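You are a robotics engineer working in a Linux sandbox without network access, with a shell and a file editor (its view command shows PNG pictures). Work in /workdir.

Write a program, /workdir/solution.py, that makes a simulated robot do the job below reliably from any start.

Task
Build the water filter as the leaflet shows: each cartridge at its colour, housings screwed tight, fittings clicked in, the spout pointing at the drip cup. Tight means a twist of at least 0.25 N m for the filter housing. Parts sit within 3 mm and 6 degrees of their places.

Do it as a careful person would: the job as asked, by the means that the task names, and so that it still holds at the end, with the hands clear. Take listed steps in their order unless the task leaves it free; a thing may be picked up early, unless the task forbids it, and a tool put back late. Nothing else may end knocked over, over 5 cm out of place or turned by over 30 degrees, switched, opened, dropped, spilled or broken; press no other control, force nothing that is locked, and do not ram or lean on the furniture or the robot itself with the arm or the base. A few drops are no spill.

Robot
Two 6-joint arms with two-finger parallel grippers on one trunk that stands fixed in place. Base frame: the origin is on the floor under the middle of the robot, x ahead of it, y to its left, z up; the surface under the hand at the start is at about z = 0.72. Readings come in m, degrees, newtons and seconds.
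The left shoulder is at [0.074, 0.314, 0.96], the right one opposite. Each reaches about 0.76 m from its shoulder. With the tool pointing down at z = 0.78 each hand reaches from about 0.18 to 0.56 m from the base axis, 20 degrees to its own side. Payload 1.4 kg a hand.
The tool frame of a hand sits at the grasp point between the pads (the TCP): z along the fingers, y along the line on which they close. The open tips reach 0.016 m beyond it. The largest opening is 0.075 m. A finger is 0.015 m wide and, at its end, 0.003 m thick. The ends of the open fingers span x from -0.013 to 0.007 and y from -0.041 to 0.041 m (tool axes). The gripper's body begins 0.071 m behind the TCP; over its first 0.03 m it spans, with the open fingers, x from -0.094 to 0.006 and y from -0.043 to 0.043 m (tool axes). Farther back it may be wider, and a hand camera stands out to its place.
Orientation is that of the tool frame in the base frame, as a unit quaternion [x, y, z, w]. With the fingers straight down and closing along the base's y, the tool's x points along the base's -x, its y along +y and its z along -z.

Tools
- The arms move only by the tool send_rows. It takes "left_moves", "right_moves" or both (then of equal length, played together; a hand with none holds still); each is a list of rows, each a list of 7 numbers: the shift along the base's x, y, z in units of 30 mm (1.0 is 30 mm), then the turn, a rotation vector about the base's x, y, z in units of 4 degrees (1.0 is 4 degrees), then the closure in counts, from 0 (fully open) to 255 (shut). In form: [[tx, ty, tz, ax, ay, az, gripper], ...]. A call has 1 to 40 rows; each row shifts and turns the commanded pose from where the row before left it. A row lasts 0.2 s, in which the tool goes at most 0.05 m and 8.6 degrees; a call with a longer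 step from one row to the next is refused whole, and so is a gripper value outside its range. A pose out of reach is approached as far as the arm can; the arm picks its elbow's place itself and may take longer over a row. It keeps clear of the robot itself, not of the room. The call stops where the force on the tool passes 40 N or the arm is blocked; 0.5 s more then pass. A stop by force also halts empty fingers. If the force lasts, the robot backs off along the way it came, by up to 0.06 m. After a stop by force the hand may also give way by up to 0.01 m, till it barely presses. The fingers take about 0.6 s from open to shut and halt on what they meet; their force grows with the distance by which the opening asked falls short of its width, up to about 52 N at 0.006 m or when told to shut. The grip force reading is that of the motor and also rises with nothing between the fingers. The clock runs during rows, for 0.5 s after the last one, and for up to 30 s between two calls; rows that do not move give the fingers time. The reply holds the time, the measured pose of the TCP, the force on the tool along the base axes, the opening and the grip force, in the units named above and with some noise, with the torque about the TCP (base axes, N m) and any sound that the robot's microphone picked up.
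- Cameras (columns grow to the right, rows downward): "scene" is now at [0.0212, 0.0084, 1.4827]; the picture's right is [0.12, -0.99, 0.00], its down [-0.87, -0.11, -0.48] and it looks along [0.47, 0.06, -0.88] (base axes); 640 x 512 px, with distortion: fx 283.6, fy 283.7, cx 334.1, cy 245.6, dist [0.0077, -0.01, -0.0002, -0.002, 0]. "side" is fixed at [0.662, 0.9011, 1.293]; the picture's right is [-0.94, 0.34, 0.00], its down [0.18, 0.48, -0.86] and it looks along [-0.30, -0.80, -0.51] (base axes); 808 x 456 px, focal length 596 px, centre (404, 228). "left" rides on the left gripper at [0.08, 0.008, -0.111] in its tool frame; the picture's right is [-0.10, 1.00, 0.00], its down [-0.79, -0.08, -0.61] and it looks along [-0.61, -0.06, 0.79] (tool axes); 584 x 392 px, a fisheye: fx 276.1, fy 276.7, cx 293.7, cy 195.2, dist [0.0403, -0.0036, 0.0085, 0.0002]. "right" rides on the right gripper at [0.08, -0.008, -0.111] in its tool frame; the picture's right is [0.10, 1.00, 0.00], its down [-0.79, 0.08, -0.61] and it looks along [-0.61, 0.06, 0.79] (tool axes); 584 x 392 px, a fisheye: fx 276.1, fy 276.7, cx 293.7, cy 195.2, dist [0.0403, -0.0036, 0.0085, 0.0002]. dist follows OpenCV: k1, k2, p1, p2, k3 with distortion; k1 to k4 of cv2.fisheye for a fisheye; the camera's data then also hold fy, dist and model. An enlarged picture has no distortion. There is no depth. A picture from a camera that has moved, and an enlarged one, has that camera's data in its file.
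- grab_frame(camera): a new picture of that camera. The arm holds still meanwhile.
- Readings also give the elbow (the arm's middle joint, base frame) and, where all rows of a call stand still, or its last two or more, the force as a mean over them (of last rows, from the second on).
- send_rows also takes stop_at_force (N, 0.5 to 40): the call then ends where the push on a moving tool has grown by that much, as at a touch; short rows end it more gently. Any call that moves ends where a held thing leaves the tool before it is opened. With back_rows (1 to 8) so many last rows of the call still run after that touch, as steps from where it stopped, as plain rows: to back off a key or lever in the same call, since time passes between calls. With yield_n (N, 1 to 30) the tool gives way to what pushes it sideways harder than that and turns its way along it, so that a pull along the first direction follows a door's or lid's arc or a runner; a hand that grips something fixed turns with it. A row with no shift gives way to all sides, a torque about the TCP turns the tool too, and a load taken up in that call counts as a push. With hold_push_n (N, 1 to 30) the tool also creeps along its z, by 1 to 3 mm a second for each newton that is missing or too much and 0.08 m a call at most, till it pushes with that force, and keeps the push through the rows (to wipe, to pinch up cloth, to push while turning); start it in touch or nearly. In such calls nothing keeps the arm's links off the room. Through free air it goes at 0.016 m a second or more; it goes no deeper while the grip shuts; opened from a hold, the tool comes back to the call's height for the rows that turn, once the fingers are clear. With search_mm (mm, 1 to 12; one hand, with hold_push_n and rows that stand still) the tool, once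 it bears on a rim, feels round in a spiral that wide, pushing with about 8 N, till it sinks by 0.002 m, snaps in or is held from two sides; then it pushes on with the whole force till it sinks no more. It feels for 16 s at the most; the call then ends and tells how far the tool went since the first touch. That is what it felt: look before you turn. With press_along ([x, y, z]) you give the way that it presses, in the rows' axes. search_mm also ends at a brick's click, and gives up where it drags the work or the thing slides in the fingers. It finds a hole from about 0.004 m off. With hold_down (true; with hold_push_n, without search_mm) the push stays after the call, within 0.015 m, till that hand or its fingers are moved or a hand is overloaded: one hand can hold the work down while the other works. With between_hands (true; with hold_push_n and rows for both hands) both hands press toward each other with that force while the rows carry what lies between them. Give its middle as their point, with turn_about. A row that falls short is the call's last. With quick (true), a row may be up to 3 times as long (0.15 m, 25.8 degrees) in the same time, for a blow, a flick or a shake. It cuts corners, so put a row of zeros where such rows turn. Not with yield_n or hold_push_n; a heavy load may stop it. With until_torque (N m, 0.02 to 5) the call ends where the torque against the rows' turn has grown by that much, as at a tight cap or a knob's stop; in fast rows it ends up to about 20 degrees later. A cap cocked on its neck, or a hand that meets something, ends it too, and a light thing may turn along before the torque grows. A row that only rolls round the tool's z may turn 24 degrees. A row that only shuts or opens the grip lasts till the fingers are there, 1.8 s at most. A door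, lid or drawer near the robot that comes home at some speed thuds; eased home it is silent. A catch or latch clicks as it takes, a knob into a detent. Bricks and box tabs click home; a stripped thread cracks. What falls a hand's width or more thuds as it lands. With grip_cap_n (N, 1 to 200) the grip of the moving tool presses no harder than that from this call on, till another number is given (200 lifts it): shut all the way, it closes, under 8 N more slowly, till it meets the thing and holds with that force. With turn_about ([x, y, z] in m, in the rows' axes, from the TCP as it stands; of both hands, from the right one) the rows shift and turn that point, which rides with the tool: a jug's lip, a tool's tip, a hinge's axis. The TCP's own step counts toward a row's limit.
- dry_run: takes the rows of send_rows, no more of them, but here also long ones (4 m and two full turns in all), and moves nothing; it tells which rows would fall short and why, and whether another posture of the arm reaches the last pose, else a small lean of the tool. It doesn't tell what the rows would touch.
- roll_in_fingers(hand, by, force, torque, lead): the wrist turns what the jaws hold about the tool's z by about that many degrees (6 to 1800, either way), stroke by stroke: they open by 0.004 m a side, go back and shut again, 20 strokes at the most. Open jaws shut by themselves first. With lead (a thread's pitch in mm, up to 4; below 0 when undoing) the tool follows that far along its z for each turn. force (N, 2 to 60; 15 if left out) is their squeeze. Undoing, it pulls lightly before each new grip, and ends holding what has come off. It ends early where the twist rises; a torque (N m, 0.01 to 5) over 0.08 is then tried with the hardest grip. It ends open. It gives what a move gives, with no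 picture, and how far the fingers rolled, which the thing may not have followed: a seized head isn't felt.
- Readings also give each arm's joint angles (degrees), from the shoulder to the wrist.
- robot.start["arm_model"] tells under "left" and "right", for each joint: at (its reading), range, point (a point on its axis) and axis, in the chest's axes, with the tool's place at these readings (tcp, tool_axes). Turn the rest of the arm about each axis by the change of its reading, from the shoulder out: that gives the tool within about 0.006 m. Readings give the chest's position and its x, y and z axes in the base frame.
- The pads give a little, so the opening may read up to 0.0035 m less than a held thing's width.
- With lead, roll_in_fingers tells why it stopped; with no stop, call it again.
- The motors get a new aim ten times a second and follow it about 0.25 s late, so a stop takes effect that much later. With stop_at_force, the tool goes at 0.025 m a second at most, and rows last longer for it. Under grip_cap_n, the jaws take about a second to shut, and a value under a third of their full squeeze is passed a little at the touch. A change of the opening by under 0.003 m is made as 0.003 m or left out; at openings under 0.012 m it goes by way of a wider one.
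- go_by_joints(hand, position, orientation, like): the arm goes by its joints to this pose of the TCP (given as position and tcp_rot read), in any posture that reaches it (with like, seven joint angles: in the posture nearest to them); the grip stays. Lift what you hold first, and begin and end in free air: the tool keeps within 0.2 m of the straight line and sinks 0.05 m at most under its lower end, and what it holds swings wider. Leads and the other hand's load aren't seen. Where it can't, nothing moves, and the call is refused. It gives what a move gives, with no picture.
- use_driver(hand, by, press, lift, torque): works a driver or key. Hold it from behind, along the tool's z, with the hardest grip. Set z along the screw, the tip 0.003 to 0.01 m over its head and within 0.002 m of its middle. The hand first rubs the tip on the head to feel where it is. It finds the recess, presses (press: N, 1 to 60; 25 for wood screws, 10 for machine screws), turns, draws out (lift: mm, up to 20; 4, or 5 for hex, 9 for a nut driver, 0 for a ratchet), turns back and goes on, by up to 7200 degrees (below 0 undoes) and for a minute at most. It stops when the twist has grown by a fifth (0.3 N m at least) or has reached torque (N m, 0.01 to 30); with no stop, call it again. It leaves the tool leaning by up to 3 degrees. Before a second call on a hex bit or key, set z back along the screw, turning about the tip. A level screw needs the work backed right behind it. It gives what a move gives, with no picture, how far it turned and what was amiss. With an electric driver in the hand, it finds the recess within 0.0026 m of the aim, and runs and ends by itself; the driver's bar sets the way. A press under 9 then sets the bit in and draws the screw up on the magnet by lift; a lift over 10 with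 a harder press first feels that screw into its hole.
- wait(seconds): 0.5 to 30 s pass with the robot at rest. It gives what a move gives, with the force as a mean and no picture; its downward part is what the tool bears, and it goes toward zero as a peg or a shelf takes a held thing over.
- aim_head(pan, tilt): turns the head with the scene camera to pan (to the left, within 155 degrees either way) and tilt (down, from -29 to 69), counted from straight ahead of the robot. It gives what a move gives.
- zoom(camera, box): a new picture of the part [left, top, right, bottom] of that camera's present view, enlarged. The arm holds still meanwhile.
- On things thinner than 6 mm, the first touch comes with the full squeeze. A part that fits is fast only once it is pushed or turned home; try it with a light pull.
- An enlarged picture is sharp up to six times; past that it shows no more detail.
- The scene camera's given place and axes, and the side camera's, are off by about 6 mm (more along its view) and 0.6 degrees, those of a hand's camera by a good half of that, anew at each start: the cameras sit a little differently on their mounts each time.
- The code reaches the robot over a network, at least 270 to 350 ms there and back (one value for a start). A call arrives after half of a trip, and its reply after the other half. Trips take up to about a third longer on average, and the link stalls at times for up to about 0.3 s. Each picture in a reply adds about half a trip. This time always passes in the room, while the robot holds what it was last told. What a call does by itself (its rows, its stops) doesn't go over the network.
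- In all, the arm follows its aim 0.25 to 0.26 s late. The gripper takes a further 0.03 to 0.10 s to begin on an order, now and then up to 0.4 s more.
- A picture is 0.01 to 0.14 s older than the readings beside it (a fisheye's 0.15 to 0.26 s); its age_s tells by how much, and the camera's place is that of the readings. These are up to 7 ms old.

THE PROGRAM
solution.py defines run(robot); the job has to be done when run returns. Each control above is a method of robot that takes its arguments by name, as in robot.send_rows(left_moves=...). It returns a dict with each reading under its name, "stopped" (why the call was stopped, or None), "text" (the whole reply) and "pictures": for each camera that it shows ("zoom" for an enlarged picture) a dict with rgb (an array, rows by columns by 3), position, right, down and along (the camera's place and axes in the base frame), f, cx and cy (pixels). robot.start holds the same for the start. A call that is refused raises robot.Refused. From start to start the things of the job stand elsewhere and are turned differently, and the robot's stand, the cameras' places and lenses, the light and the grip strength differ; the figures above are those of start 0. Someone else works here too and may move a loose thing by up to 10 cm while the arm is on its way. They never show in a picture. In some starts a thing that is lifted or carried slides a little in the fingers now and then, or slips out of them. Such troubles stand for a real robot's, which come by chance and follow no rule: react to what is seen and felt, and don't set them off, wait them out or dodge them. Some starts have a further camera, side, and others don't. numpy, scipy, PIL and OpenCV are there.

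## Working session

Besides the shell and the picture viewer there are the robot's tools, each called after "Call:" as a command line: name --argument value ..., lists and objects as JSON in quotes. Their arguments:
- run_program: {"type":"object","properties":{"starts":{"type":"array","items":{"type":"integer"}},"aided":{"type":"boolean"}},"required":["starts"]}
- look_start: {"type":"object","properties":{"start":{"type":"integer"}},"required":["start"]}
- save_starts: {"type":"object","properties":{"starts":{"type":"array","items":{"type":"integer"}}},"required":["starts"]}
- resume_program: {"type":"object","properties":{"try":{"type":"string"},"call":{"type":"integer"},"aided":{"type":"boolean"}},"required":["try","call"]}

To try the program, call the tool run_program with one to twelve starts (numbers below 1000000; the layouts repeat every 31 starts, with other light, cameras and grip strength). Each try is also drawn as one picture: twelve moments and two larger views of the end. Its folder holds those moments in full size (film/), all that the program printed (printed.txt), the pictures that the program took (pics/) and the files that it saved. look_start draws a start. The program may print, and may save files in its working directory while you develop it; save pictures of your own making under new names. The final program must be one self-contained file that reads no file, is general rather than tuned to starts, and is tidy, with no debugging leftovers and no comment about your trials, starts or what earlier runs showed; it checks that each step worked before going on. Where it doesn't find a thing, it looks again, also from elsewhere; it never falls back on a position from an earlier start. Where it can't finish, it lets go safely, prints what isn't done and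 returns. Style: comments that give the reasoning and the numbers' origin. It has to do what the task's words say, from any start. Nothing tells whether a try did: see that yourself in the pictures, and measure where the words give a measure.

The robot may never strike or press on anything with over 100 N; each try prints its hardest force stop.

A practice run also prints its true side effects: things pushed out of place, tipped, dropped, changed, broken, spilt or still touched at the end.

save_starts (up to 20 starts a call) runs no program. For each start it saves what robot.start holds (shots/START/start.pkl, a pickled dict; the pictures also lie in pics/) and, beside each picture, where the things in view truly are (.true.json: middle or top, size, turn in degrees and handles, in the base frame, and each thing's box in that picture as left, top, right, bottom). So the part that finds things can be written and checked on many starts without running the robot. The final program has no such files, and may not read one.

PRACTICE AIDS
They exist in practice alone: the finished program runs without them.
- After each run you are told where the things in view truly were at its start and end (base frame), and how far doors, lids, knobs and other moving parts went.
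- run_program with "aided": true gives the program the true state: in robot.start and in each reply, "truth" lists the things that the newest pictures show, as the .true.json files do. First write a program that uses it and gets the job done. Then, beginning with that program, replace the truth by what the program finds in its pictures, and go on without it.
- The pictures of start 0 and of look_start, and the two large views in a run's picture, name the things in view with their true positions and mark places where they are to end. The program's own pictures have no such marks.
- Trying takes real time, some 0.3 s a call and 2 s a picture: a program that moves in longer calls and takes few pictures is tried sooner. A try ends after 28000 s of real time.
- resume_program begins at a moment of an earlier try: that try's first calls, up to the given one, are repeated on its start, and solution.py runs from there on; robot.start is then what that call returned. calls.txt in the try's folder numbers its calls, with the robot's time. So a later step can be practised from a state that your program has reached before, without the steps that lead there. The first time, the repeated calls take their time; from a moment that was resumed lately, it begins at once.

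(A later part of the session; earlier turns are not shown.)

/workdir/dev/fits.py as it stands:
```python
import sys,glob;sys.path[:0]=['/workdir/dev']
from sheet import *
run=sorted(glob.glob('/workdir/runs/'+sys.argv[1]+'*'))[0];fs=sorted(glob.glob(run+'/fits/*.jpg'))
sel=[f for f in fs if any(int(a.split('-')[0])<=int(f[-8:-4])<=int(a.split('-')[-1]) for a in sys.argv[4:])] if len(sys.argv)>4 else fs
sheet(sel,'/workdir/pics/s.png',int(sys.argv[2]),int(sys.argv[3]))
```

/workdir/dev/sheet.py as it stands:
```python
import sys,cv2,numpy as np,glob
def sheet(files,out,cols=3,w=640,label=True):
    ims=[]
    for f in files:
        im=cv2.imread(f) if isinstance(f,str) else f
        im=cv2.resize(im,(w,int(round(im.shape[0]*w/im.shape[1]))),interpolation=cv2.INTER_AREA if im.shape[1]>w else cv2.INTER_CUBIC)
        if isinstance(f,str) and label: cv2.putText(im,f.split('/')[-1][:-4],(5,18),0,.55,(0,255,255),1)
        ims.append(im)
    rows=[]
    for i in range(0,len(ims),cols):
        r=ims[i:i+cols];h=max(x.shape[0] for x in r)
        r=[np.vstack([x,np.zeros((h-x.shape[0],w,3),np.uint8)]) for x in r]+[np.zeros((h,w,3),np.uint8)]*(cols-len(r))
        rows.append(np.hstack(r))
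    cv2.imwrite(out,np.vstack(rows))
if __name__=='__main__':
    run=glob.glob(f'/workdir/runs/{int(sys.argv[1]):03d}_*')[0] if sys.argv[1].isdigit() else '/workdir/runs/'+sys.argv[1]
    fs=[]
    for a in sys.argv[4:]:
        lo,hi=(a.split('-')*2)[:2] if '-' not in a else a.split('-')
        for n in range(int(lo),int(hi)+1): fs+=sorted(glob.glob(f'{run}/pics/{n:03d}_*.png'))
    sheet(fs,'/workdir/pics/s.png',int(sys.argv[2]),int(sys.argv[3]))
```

```bash
cd /workdir && cut -c1-150 runs/027_start0/notes.txt | grep -v " land "; python3 dev/fits.py 027 5 360
```

```text
#473 834s PLAN drip cup 0.76 left 24 0
#477 847s pick sup 0.91 n 164 sh 1.00 [ 1.26 -2.88  0.27 -0.01  0.01  0.15]
#480 855s grip 2.2 26.8 [ 0.44  0.34 -1.37  0.2  -0.06 -0.02]
#482 859s held sup 0.88 n 108 sh 0.84 [ 0.96  1.61  0.21  0.14  0.05 -0.35]
#485 864s held sup 0.97 n 105 sh 0.83 [ 0.05 -0.49 -0.24  0.18 -0.13  0.2 ]
#485 864s base sup 0.86 n 138 sh 0.33 [ 0.36 -0.92 -0.49  0.1   0.01 -0.04]
#485 864s seen [-0.13 -3.28 28.87  0.1  -0.02] [-1.3 -1.1  2.6]
#488 871s held sup 0.83 n 105 sh 0.83 [-0.12 -0.64  0.06 -0.21  0.31 -0.11]
#488 871s base sup 0.87 n 154 sh 0.45 [ 0.26 -0.61  0.33 -0.11 -0.03 -0.01]
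#488 871s seen [-0.47 -0.45 13.62  0.05  0.26] [-0.5 -0.1 -0.3]
#489 877s entered [ 1.57  0.82 -0.11 -0.24  0.02] [-1.1  1.4  0.7]
#490 877s held sup 0.81 n 89 sh 0.70 [ 0.04 -0.71 -0.13 -0.13  0.24 -0.04]
#490 877s base sup 0.82 n 163 sh 0.62 [-0.11  0.02 -0.18  0.03 -0.03 -0.06]
#490 877s seen [ 2.33  1.01 -0.05 -0.43  0.29] [-1.1  1.4  0.7]
#493 882s base sup 0.93 n 196 sh 0.46 [ 0.39 -0.13  0.21  0.02  0.06  0.12]
#493 882s seated 0.72 164 [ 1.5   0.79  0.45  1.51 -0.66]
#493 882s PLAN drip grid 2.92 left 12 0
#498 894s pick sup 0.94 n 159 sh 0.98 [-0.87 -0.65  1.23 -0.71  0.29  0.49]
#501 903s grip 17.4 20.5 [-0.11  0.02  0.57 -0.01 -0.22 -0.01]
#503 906s held sup 0.76 n 113 sh 0.67 [ 0.02  0.99 -0.77  0.51  0.12  0.12]
#506 915s held sup 0.53 n 115 sh 0.68 [-0.55 -2.34 -0.67 -2.23  0.79  0.33]
#506 915s base sup 0.90 n 138 sh 0.28 [-0.93  1.41 -1.23  0.27  0.24  0.09]
#506 915s seen [ 3.81  2.71 42.69 -2.85  0.09] [-5.1  3.7  0.5]
#508 919s held sup 0.73 n 112 sh 0.66 [ 0.34  2.44  0.8   2.35 -0.47 -0.14]
#508 919s base sup 0.88 n 139 sh 0.28 [ 0.28 -0.09  0.28 -0.03 -0.04 -0.05]
#508 919s seen [-1.85  0.32 26.52  2.39 -0.07] [ 5.3 -2.9 -1.3]
#509 925s entered [-0.82 -1.26  6.66  0.23  0.29] [-0.4  0.2 -1.1]
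#510 928s down [ 0.93  1.62  0.58 -0.12 -0.52] [ 1.  -0.2 -0.4]
#511 928s held sup 0.90 n 88 sh 0.52 [ 0.08 -0.89  0.63 -0.83  0.15 -0.24]
#511 928s base sup 0.90 n 147 sh 0.28 [-0.21 -0.59 -0.17 -0.05 -0.   -0.09]
#511 928s seen [ 1.29  1.88  1.41 -0.92 -0.43] [ 1.  -0.2 -0.4]
#514 933s base sup 0.94 n 136 sh 0.27 [0.21 1.18 0.06 0.04 0.06 0.2 ]
#514 933s seated 0.96 139 [ 0.58  1.94  1.28 -0.72  0.26]
#514 933s PLAN spout 1.07 right 14 0
#518 945s pick sup 0.84 n 144 sh 0.85 [ 0.1   4.98 -1.86 -1.39  0.24 -0.14]
#522 958s grip 8.3 52.0 [-1.24  0.2  -0.26  0.04  0.04  0.04]
#524 961s held sup 0.70 n 87 sh 0.54 [-0.45 -4.19  3.7  -4.22 -0.8   0.35]
#526 965s held sup 0.83 n 82 sh 0.54 [ -0.48  -6.62  -1.07 -10.51   0.78   0.3 ]
#526 965s base sup 0.94 n 241 sh 0.47 [ 0.44  0.45  0.8   0.25 -0.15 -0.03]
#526 965s seen [-9.68  1.57 34.86 11.48 -0.33] [-8.4 -7.3 -0.3]
#531 978s held sup 0.72 n 82 sh 0.54 [-0.23  1.97 -1.35 -0.46  0.2   0.01]
#531 978s base sup 0.95 n 195 sh 0.46 [ 0.67 -0.61  0.06 -0.07 -0.14 -0.05]
#531 978s seen [ 1.48  1.01 22.51  0.53 -0.28] [-2.  -0.2  0.1]
#532 984s entered [ 5.87 -5.73 15.2  -1.34  1.64] [0.7 0.8 0.1]
#534 987s held sup 0.74 n 86 sh 0.56 [-0.02  2.93 -1.28 -1.09  0.19  0.  ]
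#534 987s base sup 0.93 n 181 sh 0.42 [-0.36  0.1  -0.09  0.01 -0.02  0.05]
#534 987s seen [ 8.45 -4.12 27.27 -0.    1.46] [-0.1  0.4 -1.8]
#537 1000s entered [ 5.59 -5.29 15.79 -1.49  1.56] [0.6 0.  0.9]
#539 1002s held sup 0.69 n 84 sh 0.55 [-0.31 -3.06  1.56 -0.14  0.22 -0.05]
#539 1002s base sup 0.92 n 184 sh 0.43 [ 0.06  0.2  -0.08 -0.02  0.03 -0.02]
#539 1002s seen [ 1.   -5.62 30.68 -1.11  1.41] [-2.  -0.7 -1.1]
#541 1014s entered [ 5.34 -4.5  13.   -1.44  1.98] [-0.7 -0.5  0.1]
#543 1017s held sup 0.74 n 86 sh 0.56 [ 0.4   2.26 -0.24 -0.14 -0.41  0.01]
#543 1017s base sup 0.93 n 175 sh 0.41 [ 0.44 -0.74  0.18  0.02 -0.04 -0.07]
#543 1017s seen [ 8.42 -2.98 27.37 -1.28  2.33] [ 3.9  1.6 -1.8]
#545 1028s entered [ 6.59 -4.84 16.83 -1.73  1.7 ] [3.8 1.1 0. ]
#547 1031s held sup 0.71 n 85 sh 0.55 [-0.39  0.1  -0.2   1.98  0.43  0.04]
#547 1031s base sup 0.92 n 178 sh 0.42 [-0.51  1.13 -0.39 -0.    0.05  0.12]
#547 1031s seen [ 5.77 -4.76 33.51 -3.76  1.27] [ 1.3  1.  -0.4]
#550 1045s entered [ 7.32 -5.48 16.15 -1.84  1.98] [-2.2 -1.  -0.9]
```

```bash
cd /workdir; ls; wc -l src/*.py dev/*.py; ls runs | tail -30
```

```text
dev
kin0.py
lay.py
pics
runs
shots
solution.py
src
start0
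    81 src/a_geom.py
    96 src/b_kin.py
   350 src/c_fit.py
   256 src/d_shapes.py
   305 src/e_arm.py
   151 src/f_world.py
   185 src/h_hands.py
    40 dev/aid.py
    11 dev/build.py
    17 dev/errm.py
    37 dev/errm2.py
    40 dev/fitbase.py
     5 dev/fits.py
   111 dev/hooks.py
   101 dev/k.py
    18 dev/lay.py
    25 dev/off.py
    11 dev/plot.py
    77 dev/shapes1.py
    21 dev/sheet.py
    76 dev/util.py
    43 dev/x1.py
    11 dev/x10.py
    61 dev/x2.py
    10 dev/x3.py
     6 dev/x4.py
    18 dev/x5.py
    25 dev/x6.py
    33 dev/x7.py
     7 dev/x8.py
    20 dev/x9.py
  2248 total
009_start9
010_start0
011_start0
012_start0
012_start1
012_start11
012_start12
012_start13
012_start15
012_start16
012_start19
012_start2
012_start23
012_start3
012_start9
013_start0
014_start0
015_start0
016_start0
017_start0
018_start0
019_start0
020_start0
021_start0
022_start0
023_start0
024_start0
025_start0
026_start0
027_start0
```

```bash
cd /workdir; cat src/a_geom.py src/b_kin.py src/c_fit.py
```

```text
import cv2
import numpy as np
from scipy.spatial.transform import Rotation

MM = 0.001
DEG = np.pi / 180
X, Y, Z = np.eye(3)
inv = np.linalg.inv


def rot(vector):
    """Rotation matrix of a rotation vector."""
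    return cv2.Rodrigues(np.asarray(vector, float))[0]


def rotvec(R):
    return Rotation.from_matrix(R).as_rotvec()


def pose(R=None, p=(0, 0, 0)):
    T = np.eye(4)
    if R is not None:
        T[:3, :3] = R
    T[:3, 3] = p
    return T


def apply(T, points):
    return np.asarray(points, float) @ T[:3, :3].T + T[:3, 3]


def shifted(T, d):
    return pose(T[:3, :3], T[:3, 3] + d)


def turned(T, vector, about):
    """T turned by a rotation vector about a point."""
    R = rot(vector)
    return pose(R @ T[:3, :3], about + R @ (T[:3, 3] - about))


def nudged(T, d):
    """T shifted by d[:3] and turned about its own origin by d[3:]."""
    return pose(rot(d[3:]) @ T[:3, :3], T[:3, 3] + d[:3])


def difference(A, B):
    """The nudge that takes B to A."""
    return np.r_[A[:3, 3] - B[:3, 3], rotvec(A[:3, :3] @ B[:3, :3].T)]


def norm(v):
    return float(np.linalg.norm(v))


def unit(v):
    v = np.asarray(v, float)
    return v / np.maximum(np.linalg.norm(v, axis=-1, keepdims=True), 1e-12)


def swing(a, b):
    """The shortest rotation vector that takes direction a to direction b."""
    axis = np.cross(a, b)
    return unit(axis) * np.arctan2(norm(axis), np.dot(a, b))


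def wrap(angle, period=2 * np.pi):
    return (angle + period / 2) % period - period / 2


def heading(v):
    return float(np.arctan2(v[1], v[0]))


def skew(v):
    return np.array([[0, -v[2], v[1]], [v[2], 0, -v[0]], [-v[1], v[0], 0]])


def spread(shift, turn):
    """Covariance of a nudge from standard deviations (one each, or one per axis)."""
    return np.diag(np.r_[np.ones(3) * shift, np.ones(3) * turn] ** 2 + 1e-14)
from a_geom import *

# ----------------------------------------------------------------------------------------------
# Kinematics (link lengths and ranges from robot.start["arm_model"], the same for both arms)
# ----------------------------------------------------------------------------------------------
# Angles: waist, shoulder, elbow, wrist pitch, wrist yaw, roll; all zero with the upper arm upright
# and the forearm and tool pointing ahead. Every function takes stacks of angles or poses.
SIDE = {"left": 1.0, "right": -1.0}
AXES = (2, 1, 1, 1, 2, 0)
LINKS = np.array([[.02, 0, 0], [0, 0, .264], [.245, 0, .06], [.074, 0, 0], [0, 0, 0], [.1663, 0, -.044]])
TOOL = np.array([[0, 0, 1.0], [0, 1, 0], [-1, 0, 0]])
# The elbow is straight at -76 degrees and the wrist locks at a yaw of 90: both ranges stop short.
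LOW = np.array([-140, -88, -58, -88, -82, -118]) * DEG
HIGH = np.array([140, 118, 85, 88, 82, 118]) * DEG


def waist(hand):
    return np.array([0.06, 0.3 * SIDE[hand], 0.96])


def spin(axis, angle):
    """Rotation matrices about a coordinate axis."""
    angle = np.asarray(angle, float)
    R = np.zeros(angle.shape + (3, 3))
    i, j = (axis + 1) % 3, (axis + 2) % 3
    R[..., axis, axis] = 1
    R[..., i, i] = R[..., j, j] = np.cos(angle)
    R[..., j, i] = np.sin(angle)
    R[..., i, j] = -R[..., j, i]
    return R


def poses(R, p):
    shape = np.broadcast_shapes(np.shape(R)[:-2], np.shape(p)[:-1])
    T = np.zeros(shape + (4, 4))
    T[..., :3, :3], T[..., :3, 3], T[..., 3, 3] = R, p, 1
    return T


def chain(hand, q):
    """Tool pose, and each joint's place and frame."""
    q = np.asarray(q, float)
    p, R = np.broadcast_to(waist(hand), q.shape[:-1] + (3,)), np.eye(3)
    places, frames = [], []
    for k in range(6):
        R = R @ spin(AXES[k], q[..., k])
        places.append(p)
        frames.append(R)
        p = p + R @ LINKS[k]
    return poses(R @ TOOL, p), np.stack(places, -2), np.stack(frames, -3)


def forward(hand, q):
    return chain(hand, q)[0]


def backward(hand, T):
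    """Joint angles for a tool pose, with the elbow up; NaN where it is out of reach."""
    R = T[..., :3, :3] @ TOOL.T
    wrist = T[..., :3, 3] - R @ LINKS[5] - waist(hand)
    q0 = np.arctan2(wrist[..., 1], wrist[..., 0])
    M = spin(2, -q0) @ R
    pitch = np.arctan2(-M[..., 2, 0], M[..., 0, 0])
    r = np.hypot(wrist[..., 0], wrist[..., 1]) - LINKS[0, 0] - LINKS[3, 0] * np.cos(pitch)
    z = wrist[..., 2] + LINKS[3, 0] * np.sin(pitch)
    d, upper, fore = np.hypot(r, z), norm(LINKS[1]), norm(LINKS[2])
    with np.errstate(invalid="ignore"):
        q1 = np.arctan2(r, z) - np.arccos((d * d + upper ** 2 - fore ** 2) / (2 * d * upper))
        bend = np.arccos((d * d - upper ** 2 - fore ** 2) / (2 * upper * fore))
    q2 = bend - np.arctan2(LINKS[2, 0], LINKS[2, 2])
    return np.stack([q0, q1, q2, wrap(pitch - q1 - q2), np.arcsin(np.clip(M[..., 1, 0], -1, 1)),
                     np.arctan2(-M[..., 1, 2], M[..., 1, 1])], -1)


def jacobian(hand, q, point):
    """Shift of a point riding with the tool, and the tool's turn, for a turn of each joint."""
    _, places, frames = chain(hand, q)
    axes = frames[np.arange(6), :, AXES]
    return np.vstack([np.cross(axes, point - places).T, axes.T])


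def weight_torques(hand, q):
    """Rough torque of the arm's own weight on each joint (N m); only its shape over q matters."""
    T, places, frames = chain(hand, q)
    axes = frames[np.arange(6), :, AXES]
    torques = np.zeros(6)
    for centre, mass, last in (((places[1] + places[2]) / 2, 1.1, 1), ((places[2] + places[3]) / 2, 0.7, 2),
                               (places[4], 0.45, 3), ((places[5] + T[:3, 3]) / 2, 1.0, 5)):
        lever = centre - places[:last + 1]
        torques[:last + 1] -= 9.81 * mass * (axes[:last + 1, 0] * lever[:, 1] - axes[:last + 1, 1] * lever[:, 0])
    return torques


def attitude(bearing, lean, roll=0.0):
    """The tool pointing down, leant toward a bearing (the camera goes low), then rolled."""
    return spin(2, bearing) @ spin(1, np.pi / 2 - np.asarray(lean)) @ TOOL @ spin(2, roll)
from a_geom import *

# ----------------------------------------------------------------------------------------------
# Fitting a known shape to the edges in a picture
# ----------------------------------------------------------------------------------------------
# Edges are looked for in log RGB, where a step is the same under any light or colour cast. Each
# edge of a shape names the mix of channels that is higher on its inner side; ANY takes both signs.
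NONE, ANY, BRIGHT, DARK, BLUE, RED, ORANGE, GREEN, YELLOW = range(9)
MIXES = np.array([[0, 0, 0], [1 / 3, 1 / 3, 1 / 3], [1 / 3, 1 / 3, 1 / 3], [-1 / 3, -1 / 3, -1 / 3],
                  [-1, 0, 1], [1, -1, 0], [1, 0, -1], [-.5, 1, -.5], [.5, .5, -1]], np.float32)
HALF_STEP = 0.15    # a step of this height counts half as much as a perfect one
WHITE, BLACK, NAVY, GLASS, CLAY, WOOD, RUBBER, LEAF, BRASS, METAL = range(10)   # colours of surfaces


class Shape:
    """Edges and solids of a thing in its own frame; all lengths are given in mm."""

    def __init__(self, spacing=3.0, pitch=12.0, stretch=(0, 0)):
        self.spacing, self.pitch = spacing, pitch   # between edge points, and between skin points
        self.stretch = np.array([*stretch, 0])
        self.rows = []      # point, tangent, inner side, two face normals, mix as outline / as crease
        self.flanks = []    # rings on round walls: their outline depends on the viewpoint
        self.boxes = []
        self.drums = []
        self.skin = []      # point, normal and colour of places on the solids

    def edge(self, points, tangent, inner, face1, face2, outline, crease):
        columns = [np.broadcast_to(np.asarray(a, float), points.shape)
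                   for a in (points * MM, tangent, inner, face1, face2)]
        self.rows.append(np.hstack(columns + [np.tile([outline, crease], (len(points), 1))]))

    def line(self, p, q, face1, face2, outline, crease=NONE, inner=None):
        p, q = np.array(p, float), np.array(q, float)
        n = max(2, int(round(norm(q - p) / self.spacing)))
        points = p + (np.arange(n)[:, None] + 0.5) / n * (q - p)
        inner = -(np.array(face1) + face2) if inner is None else inner
        self.edge(points, unit(q - p), inner, face1, face2, outline, crease)

    def patch(self, x0, x1, y0, y1, z, mix):
        """A coloured rectangle on a level face."""
        for p, q, inner in (((x0, y0), (x1, y0), Y), ((x0, y1), (x1, y1), -Y),
                            ((x0, y0), (x0, y1), X), ((x1, y0), (x1, y1), -X)):
            self.line((*p, z), (*q, z), Z, Z, NONE, mix, inner)

    def rim(self, r, z, face1, face2, outline, crease, inner, at=(0, 0)):
        """A circle between two faces; their normals and the inner side are (radial, axial) pairs.
        With a stretch, its quarters are pulled apart into a rectangle with round corners."""
        n = 4 * max(2, int(round(np.pi / 2 * r / self.spacing)))
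        a = (np.arange(n) + 0.5) * 2 * np.pi / n
        radial = np.stack([np.cos(a), np.sin(a), 0 * a], 1)
        centres = np.sign(radial) * self.stretch
        for out in (X, Y, -X, -Y):
            side = np.abs(np.cross(Z, out)) * self.stretch
            count = int(round(2 * norm(side) / self.spacing))
            radial = np.vstack([radial, np.tile(out, (count, 1))])
            centres = np.vstack([centres, out * self.stretch + np.outer(np.linspace(-1, 1, count), side)])
        face1, face2, inner = (v[0] * radial + v[1] * Z for v in (face1, face2, inner))
        self.edge([*at, z] + centres + r * radial, np.cross(Z, radial), inner, face1, face2, outline, crease)

    def top_rim(self, r, z, wall, outline, crease, at=(0, 0)):
        """The rim of a top face, outer (wall 1) or inner (wall -1); the mixes are those of the top."""
        self.rim(r, z, (0, 1), (wall, 0), outline, crease, (-wall, 0), at)

    def band(self, r, z, mix, toward):
        """A change of colour round a wall; the mix lies above (toward 1) or below (-1) it."""
        self.rim(r, z, (1, 0), (1, 0), NONE, mix, (0, toward))

    def flank(self, p, q, r0, r1, mix):
        """A round wall between two points of its axis."""
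        p, q = np.array(p, float), np.array(q, float)
        n = max(2, int(round(norm(q - p) / self.spacing)))
        for s in (np.arange(n) + 0.5) / n:
            self.flanks.append([*(p + s * (q - p)) * MM, *unit(q - p), (r0 + s * (r1 - r0)) * MM, mix])

    def lathe(self, mix, *profile):
        """The outline of a turned profile of (r, z) points that has the material on its left."""
        points = np.array(profile, float)
        normals = unit(np.diff(points, axis=0))[:, ::-1] * [1, -1]
        for (r, z), before, after in zip(points[1:], normals, normals[1:]):
            if before[0] * after[1] > before[1] * after[0]:
                self.rim(r, z, before, after, mix, NONE, -(before + after))
        for (r0, z0), (r1, z1), normal in zip(points, points[1:], normals):
            if normal[0] > 0.9 and z1 - z0 > 2 and not self.stretch.any():
                self.flank((0, 0, z0), (0, 0, z1), r0, r1, mix)
            elif normal[0] > 0.9 and z1 - z0 > 2:
                for a in np.arange(15, 360, 30) * DEG:
                    before, out, after = (rot(Z * (a + k * 15 * DEG)) @ X for k in (-1, 0, 1))
                    foot = np.sign(out) * self.stretch + r0 * out
                    self.line(foot + Z * z0, foot + Z * z1, before, after, mix)

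    def outline_box(self, x, y, z0, z1, mix, corner=0.0):
        """The outline of an upright box with half widths x and y, leaving out its round corners."""
        for s in (1, -1):
            for z, cap in ((z0, -Z), (z1, Z)):
                self.line((corner - x, s * y, z), (x - corner, s * y, z), cap, s * Y, mix)
                self.line((s * x, corner - y, z), (s * x, y - corner, z), cap, s * X, mix)
            for t in (1, -1):
                u, v = s * (x - 0.3 * corner), t * (y - 0.3 * corner)
                self.line((u, v, z0), (u, v, z1), s * X, t * Y, mix)

    def box(self, low, high, colour=None):
        low, high = np.array(low, float), np.array(high, float)
        self.boxes.append((low * MM, high * MM))
        if colour is not None:
            for axis in range(3):
                for end, sign in ((low, -1), (high, 1)):
                    ticks = [[end[k]] if k == axis else self.ticks(low[k], high[k]) for k in range(3)]
                    self.paint(np.stack(np.meshgrid(*ticks), -1).reshape(-1, 3), sign * np.eye(3)[axis], colour)

    def drum(self, r, z0, z1, colour=None, bore=0.0, at=(0, 0)):
        self.drums.append((*np.multiply([*at, bore, r, z0, z1], MM), colour != GLASS))
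        if colour is not None:
            circles = [(r, z, 1, 0) for z in self.ticks(z0, z1)]
            circles += [(s, z, 0, up) for s in self.ticks(bore, r) for z, up in ((z0, -1), (z1, 1))]
            for s, z, out, up in circles:
                a = np.linspace(0, 2 * np.pi, max(3, int(6.3 * s / self.pitch)), endpoint=False)
                radial = np.stack([np.cos(a), np.sin(a), 0 * a], 1)
                self.paint([*at, z] + s * radial, out * radial + up * Z, colour)

    def ticks(self, low, high):
        n = max(1, int(round((high - low) / self.pitch)))
        return low + (np.arange(n) + 0.5) / n * (high - low)

    def paint(self, points, normals, colour):
        self.skin.append(np.column_stack([points * MM, np.broadcast_to(normals, points.shape),
                                          np.full(len(points), colour)]))

    def close(self):
        self.rows = np.vstack(self.rows + [np.zeros((0, 17))])
        self.flanks = np.array(self.flanks).reshape(-1, 8)
        self.skin = np.vstack(self.skin + [np.zeros((0, 7))])
        ends = [end for box in self.boxes for end in box]
        ends += [(x + s * r, y + s * r, z) for x, y, _, r, z0, z1, _ in self.drums for s, z in ((-1, z0), (1, z1))]
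        self.corners = np.stack(np.meshgrid(*zip(np.min(ends, 0), np.max(ends, 0))), -1).reshape(-1, 3)
        self.centre = self.corners.mean(0)
        return self

    def distance(self, points):
        """Distance of points (own frame) from the solids; negative inside them."""
        beyond = [np.maximum(low - points, points - high) for low, high in self.boxes]
        for x, y, bore, r, z0, z1, _ in self.drums:
            s, z = np.hypot(points[:, 0] - x, points[:, 1] - y), points[:, 2]
            beyond.append(np.stack([np.maximum(s - r, bore - s) if bore else s - r, np.maximum(z0 - z, z - z1)], 1))
        return np.min([np.sqrt((np.maximum(b, 0) ** 2).sum(1)) + np.minimum(b.max(1), 0) for b in beyond], 0)

    def hides(self, eye, points, grow):
        """Which points lie behind the solids, grown by `grow`, as seen from the eye (own frame)."""
        d = points - eye
        d = np.where(np.abs(d) < 1e-9, 1e-9, d)
        hidden = np.zeros(len(points), bool)
        for low, high in self.boxes:
            t0, t1 = (low - grow - eye) / d, (high + grow - eye) / d
            enter, leave = np.minimum(t0, t1).max(1), np.maximum(t0, t1).min(1)
            hidden |= (enter < leave) & (enter < 1) & (leave > 0)
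        a = d[:, 0] ** 2 + d[:, 1] ** 2
        for x, y, bore, r, z0, z1, opaque in self.drums:
            if not opaque:
                continue
            hollow = bore > r / 2       # a thin wall counts as the surface along its middle
            ox, oy = eye[0] - x, eye[1] - y
            b = ox * d[:, 0] + oy * d[:, 1]
            square = b * b - a * (ox * ox + oy * oy - ((r + bore) / 2 if hollow else r + grow) ** 2)
            root = np.sqrt(np.maximum(square, 0))
            t0, t1 = (-b - root) / a, (-b + root) / a
            s0, s1 = (z0 - grow - eye[2]) / d[:, 2], (z1 + grow - eye[2]) / d[:, 2]
            s0, s1 = np.maximum(np.minimum(s0, s1), 0), np.minimum(np.maximum(s0, s1), 1)
            if hollow:
                hidden |= (square > 0) & (((t0 > s0) & (t0 < s1)) | ((t1 > s0) & (t1 < s1)))
            else:
                hidden |= (square > 0) & (np.maximum(t0, s0) < np.minimum(t1, s1))
        return hidden

    def seen_from(self, eye):
        """Points, tangents, inner sides and mixes of the edges, and which of them face the eye."""
        rows = self.rows
        toward = unit(eye - rows[:, :3])
        facing = [(toward * rows[:, k:k + 3]).sum(1) for k in (9, 12)]
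        both = (facing[0] > 0.12) & (facing[1] > 0.12)
        one = facing[0] * facing[1] < 0
        mix = np.where(both, rows[:, 16], np.where(one, rows[:, 15], NONE))
        parts = [(rows[:, :3], rows[:, 3:6], rows[:, 6:9], mix)]
        if len(self.flanks):
            centre, axis, r, mix = np.split(self.flanks, [3, 6, 7], axis=1)
            across = eye - centre
            across -= axis * (across * axis).sum(1, keepdims=True)
            cosine = np.minimum(r / np.linalg.norm(across, axis=1, keepdims=True), 1)
            across = unit(across)
            for side in (1, -1):
                out = across * cosine + side * np.cross(axis, across) * np.sqrt(1 - cosine ** 2)
                parts.append((centre + r * out, axis, -out, mix[:, 0]))
        points, tangents, inner, mix = (np.concatenate(c) for c in zip(*parts))
        end_on = np.abs((unit(points - eye) * tangents).sum(1)) > 0.95
        shown = (mix != NONE) & ~end_on & ~self.hides(eye, points, -0.5 * MM)
        return points, tangents, inner, mix.astype(int), shown


class View:
    """An undistorted picture and the pose (right, down, along) of its camera."""

    def __init__(self, picture, T):
        self.rgb = picture["rgb"]
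        self.f = picture["f"]
        self.centre = np.array([picture["cx"], picture["cy"]]) - 0.5
        self.size = np.array(self.rgb.shape[1::-1])
        self.T = T
        self.covers = []    # (shape, pose, margin) of what may stand in front of other things
        self.free = np.ones(self.rgb.shape[:2], np.uint8)       # zero where the fingers are
        self.log = np.log(self.rgb.astype(np.float32) + 12)     # the offset tames noise in the dark
        self.slopes = {}

    @property
    def eye(self):
        return self.T[:3, 3]

    def project(self, points):
        c = (np.asarray(points, float) - self.eye) @ self.T[:3, :3]
        return c[..., :2] / np.maximum(c[..., 2:], 1e-3) * self.f + self.centre

    def rays(self, pixels):
        xy = (np.asarray(pixels, float) - self.centre) / self.f
        return np.concatenate([xy, np.ones_like(xy[..., :1])], -1) @ self.T[:3, :3].T

    def at_height(self, pixels, z):
        d = self.rays(pixels)
        return self.eye + d * (z - self.eye[2]) / np.minimum(d[..., 2:], -0.02)

    def shows(self, points, margin=2):
        """Which points lie in the picture with nothing known in front of them."""
        u = self.project(points)
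        shown = np.all((u > margin) & (u < self.size - 1 - margin), axis=1)
        shown[shown] = self.free[tuple(u[shown, ::-1].astype(int).T)] > 0
        for shape, T, grow in self.covers:
            back = inv(T)
            shown[shown] = ~shape.hides(apply(back, self.eye), apply(back, points[shown]), grow)
        return shown

    def slope(self, level):
        """Gradients at a level of the image pyramid, scaled to read as the height of a step."""
        if level not in self.slopes:
            image = self.log
            for _ in range(level):
                image = cv2.pyrDown(image)
            image = cv2.GaussianBlur(image, (0, 0), 0.8)
            self.slopes[level] = [cv2.Sobel(image, -1, i, 1 - i, scale=0.4) for i in (1, 0)]
        return self.slopes[level]


class Outline:
    """The edges of a shape as a view should show them, and how a nudge of the shape moves them."""

    def __init__(self, view, shape, T, most=400):
        points, tangents, inner, mix, shown = shape.seen_from(apply(inv(T), view.eye))
        points = apply(T, points)
        self.possible = int(shown.sum())
        shown[shown] = view.shows(points[shown])
        self.index = np.flatnonzero(shown)
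        self.count = len(self.index)
        if self.count > most:
            self.index = self.index[np.linspace(0, self.count - 1, most).astype(int)]
        points, self.mix = points[self.index], mix[self.index]
        self.view = view
        self.pixels = view.project(points)
        R = view.T[:3, :3]
        depth = (points - view.eye) @ R[:, 2]
        xy = (self.pixels - view.centre) / view.f
        move = (R.T[None, :2] - xy[:, :, None] * R[:, 2]) * (view.f / depth)[:, None, None]
        along, inward = (np.einsum("nij,nj->ni", move, v[self.index] @ T[:3, :3].T)
                         for v in (tangents, inner))
        normal = unit(along)[:, ::-1] * [1, -1]
        self.normal = normal * np.where((normal * inward).sum(1) < 0, -1, 1)[:, None]
        # The shapes are good to about 0.2 mm, which is more than a pixel in a close view.
        self.grain = max(1.0, 0.2 * MM * view.f / np.median(depth)) if self.count else 1.0
        self.motion = np.concatenate([move, np.cross((points - T[:3, 3])[:, None], move)], 2)

    def steps(self, pixels, level):
        """Height of the expected step at the given places (one row of them for each edge point)."""
        grid = (pixels / 2 ** level).astype(np.float32)
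        mixes = MIXES[self.mix]
        step = sum(np.einsum("nkc,nc->nk", cv2.remap(g, grid, None, cv2.INTER_LINEAR),
                             mixes * self.normal[:, i:i + 1].astype(np.float32))
                   for i, g in enumerate(self.view.slope(level)))
        return np.where((self.mix == ANY)[:, None], np.abs(step), np.maximum(step, 0))

    def match(self, reach):
        """Distance to the best edge across each edge point, and how clear that edge is."""
        level = int(np.clip(np.log2(reach / 4), 0, 3))
        offsets = np.linspace(-reach - 2 ** level, reach + 2 ** level, 25)
        step = self.steps(self.pixels[:, None] + offsets[:, None] * self.normal[:, None], level)
        peak = (step[:, 1:-1] >= step[:, :-2]) & (step[:, 1:-1] > step[:, 2:])
        clear = step[:, 1:-1] / (step[:, 1:-1] + HALF_STEP) * peak
        k = np.argmax(clear * np.exp(-(offsets[1:-1] / reach) ** 2), axis=1)
        n = np.arange(len(k))
        left, top, right = step[n, k], step[n, k + 1], step[n, k + 2]
        between = np.clip(0.5 * (left - right) / np.minimum(left - 2 * top + right, -1e-6), -1, 1)
        return offsets[k + 1] + between * (offsets[1] - offsets[0]), clear[n, k]


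class Fit:
    """A fitted pose T with its covariance; `support` is the share of edges found where it puts them."""

    def __init__(self, T, cov, support=0.0, count=0, share=0.0):
        self.T, self.cov, self.support, self.count, self.share = T, cov, support, count, share


def search(view, shape, T, cov):
    """Coarse stage of a fit: random nudges drawn ever closer round the best ones so far."""
    draw = np.random.default_rng(0)
    prior, information = T, inv(cov)
    for _ in range(7):
        outline = Outline(view, shape, T, most=120)
        if outline.count < 8:
            break
        width = np.sqrt(np.einsum("nia,ab,nib->", outline.motion, cov, outline.motion) / len(outline.mix))
        if width < 1.5:
            break
        nudges = draw.standard_normal((500, 6)) @ np.linalg.cholesky(cov).T
        nudges[0] = 0
        pixels = outline.pixels[:, None] + (outline.motion @ nudges.T).transpose(0, 2, 1)
        step = outline.steps(pixels, int(np.clip(np.log2(width / 3), 0, 3)))
        total = nudges + difference(T, prior)
        score = (step / (step + 2 * HALF_STEP)).mean(0) - 0.002 * ((total @ information) * total).sum(1)
        best = nudges[np.argsort(-score)[:12]]
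        T = nudged(T, best[:3].mean(0))
        cov = 0.2 * cov + 0.8 * np.cov(best.T)
    return T


def fit(view, shape, T, cov, coarse=True):
    """The pose near T (uncertain by cov) at which the shape's edges meet those of the picture."""
    prior, information = T, inv(cov)
    if coarse:
        T = search(view, shape, T, cov)
    for reach in (6, 4, 3, 2, 2):
        outline = Outline(view, shape, T)
        if outline.count < 8:
            return Fit(prior, cov)
        reach *= outline.grain
        gap, clear = outline.match(reach)
        J = np.einsum("ni,nia->na", outline.normal, outline.motion)
        away = difference(T, prior)
        d = np.zeros(6)
        for _ in range(4):
            # Neighbouring points err together, so all of them count as about 60 readings to 0.5 px.
            weight = clear / (1 + ((gap - J @ d) / (0.35 * reach)) ** 2) * min(1, 60 / len(gap))
            weight /= (0.5 * outline.grain) ** 2
            total = (J.T * weight) @ J + information
            d = np.linalg.solve(total, (J.T * weight) @ gap - information @ away)
        T = nudged(T, d)
    found = (np.abs(gap - J @ d) < 1.2 * outline.grain) & (clear > 0.25)
    return Fit(T, inv(total), float(found.mean()), outline.count, outline.count / outline.possible)
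```

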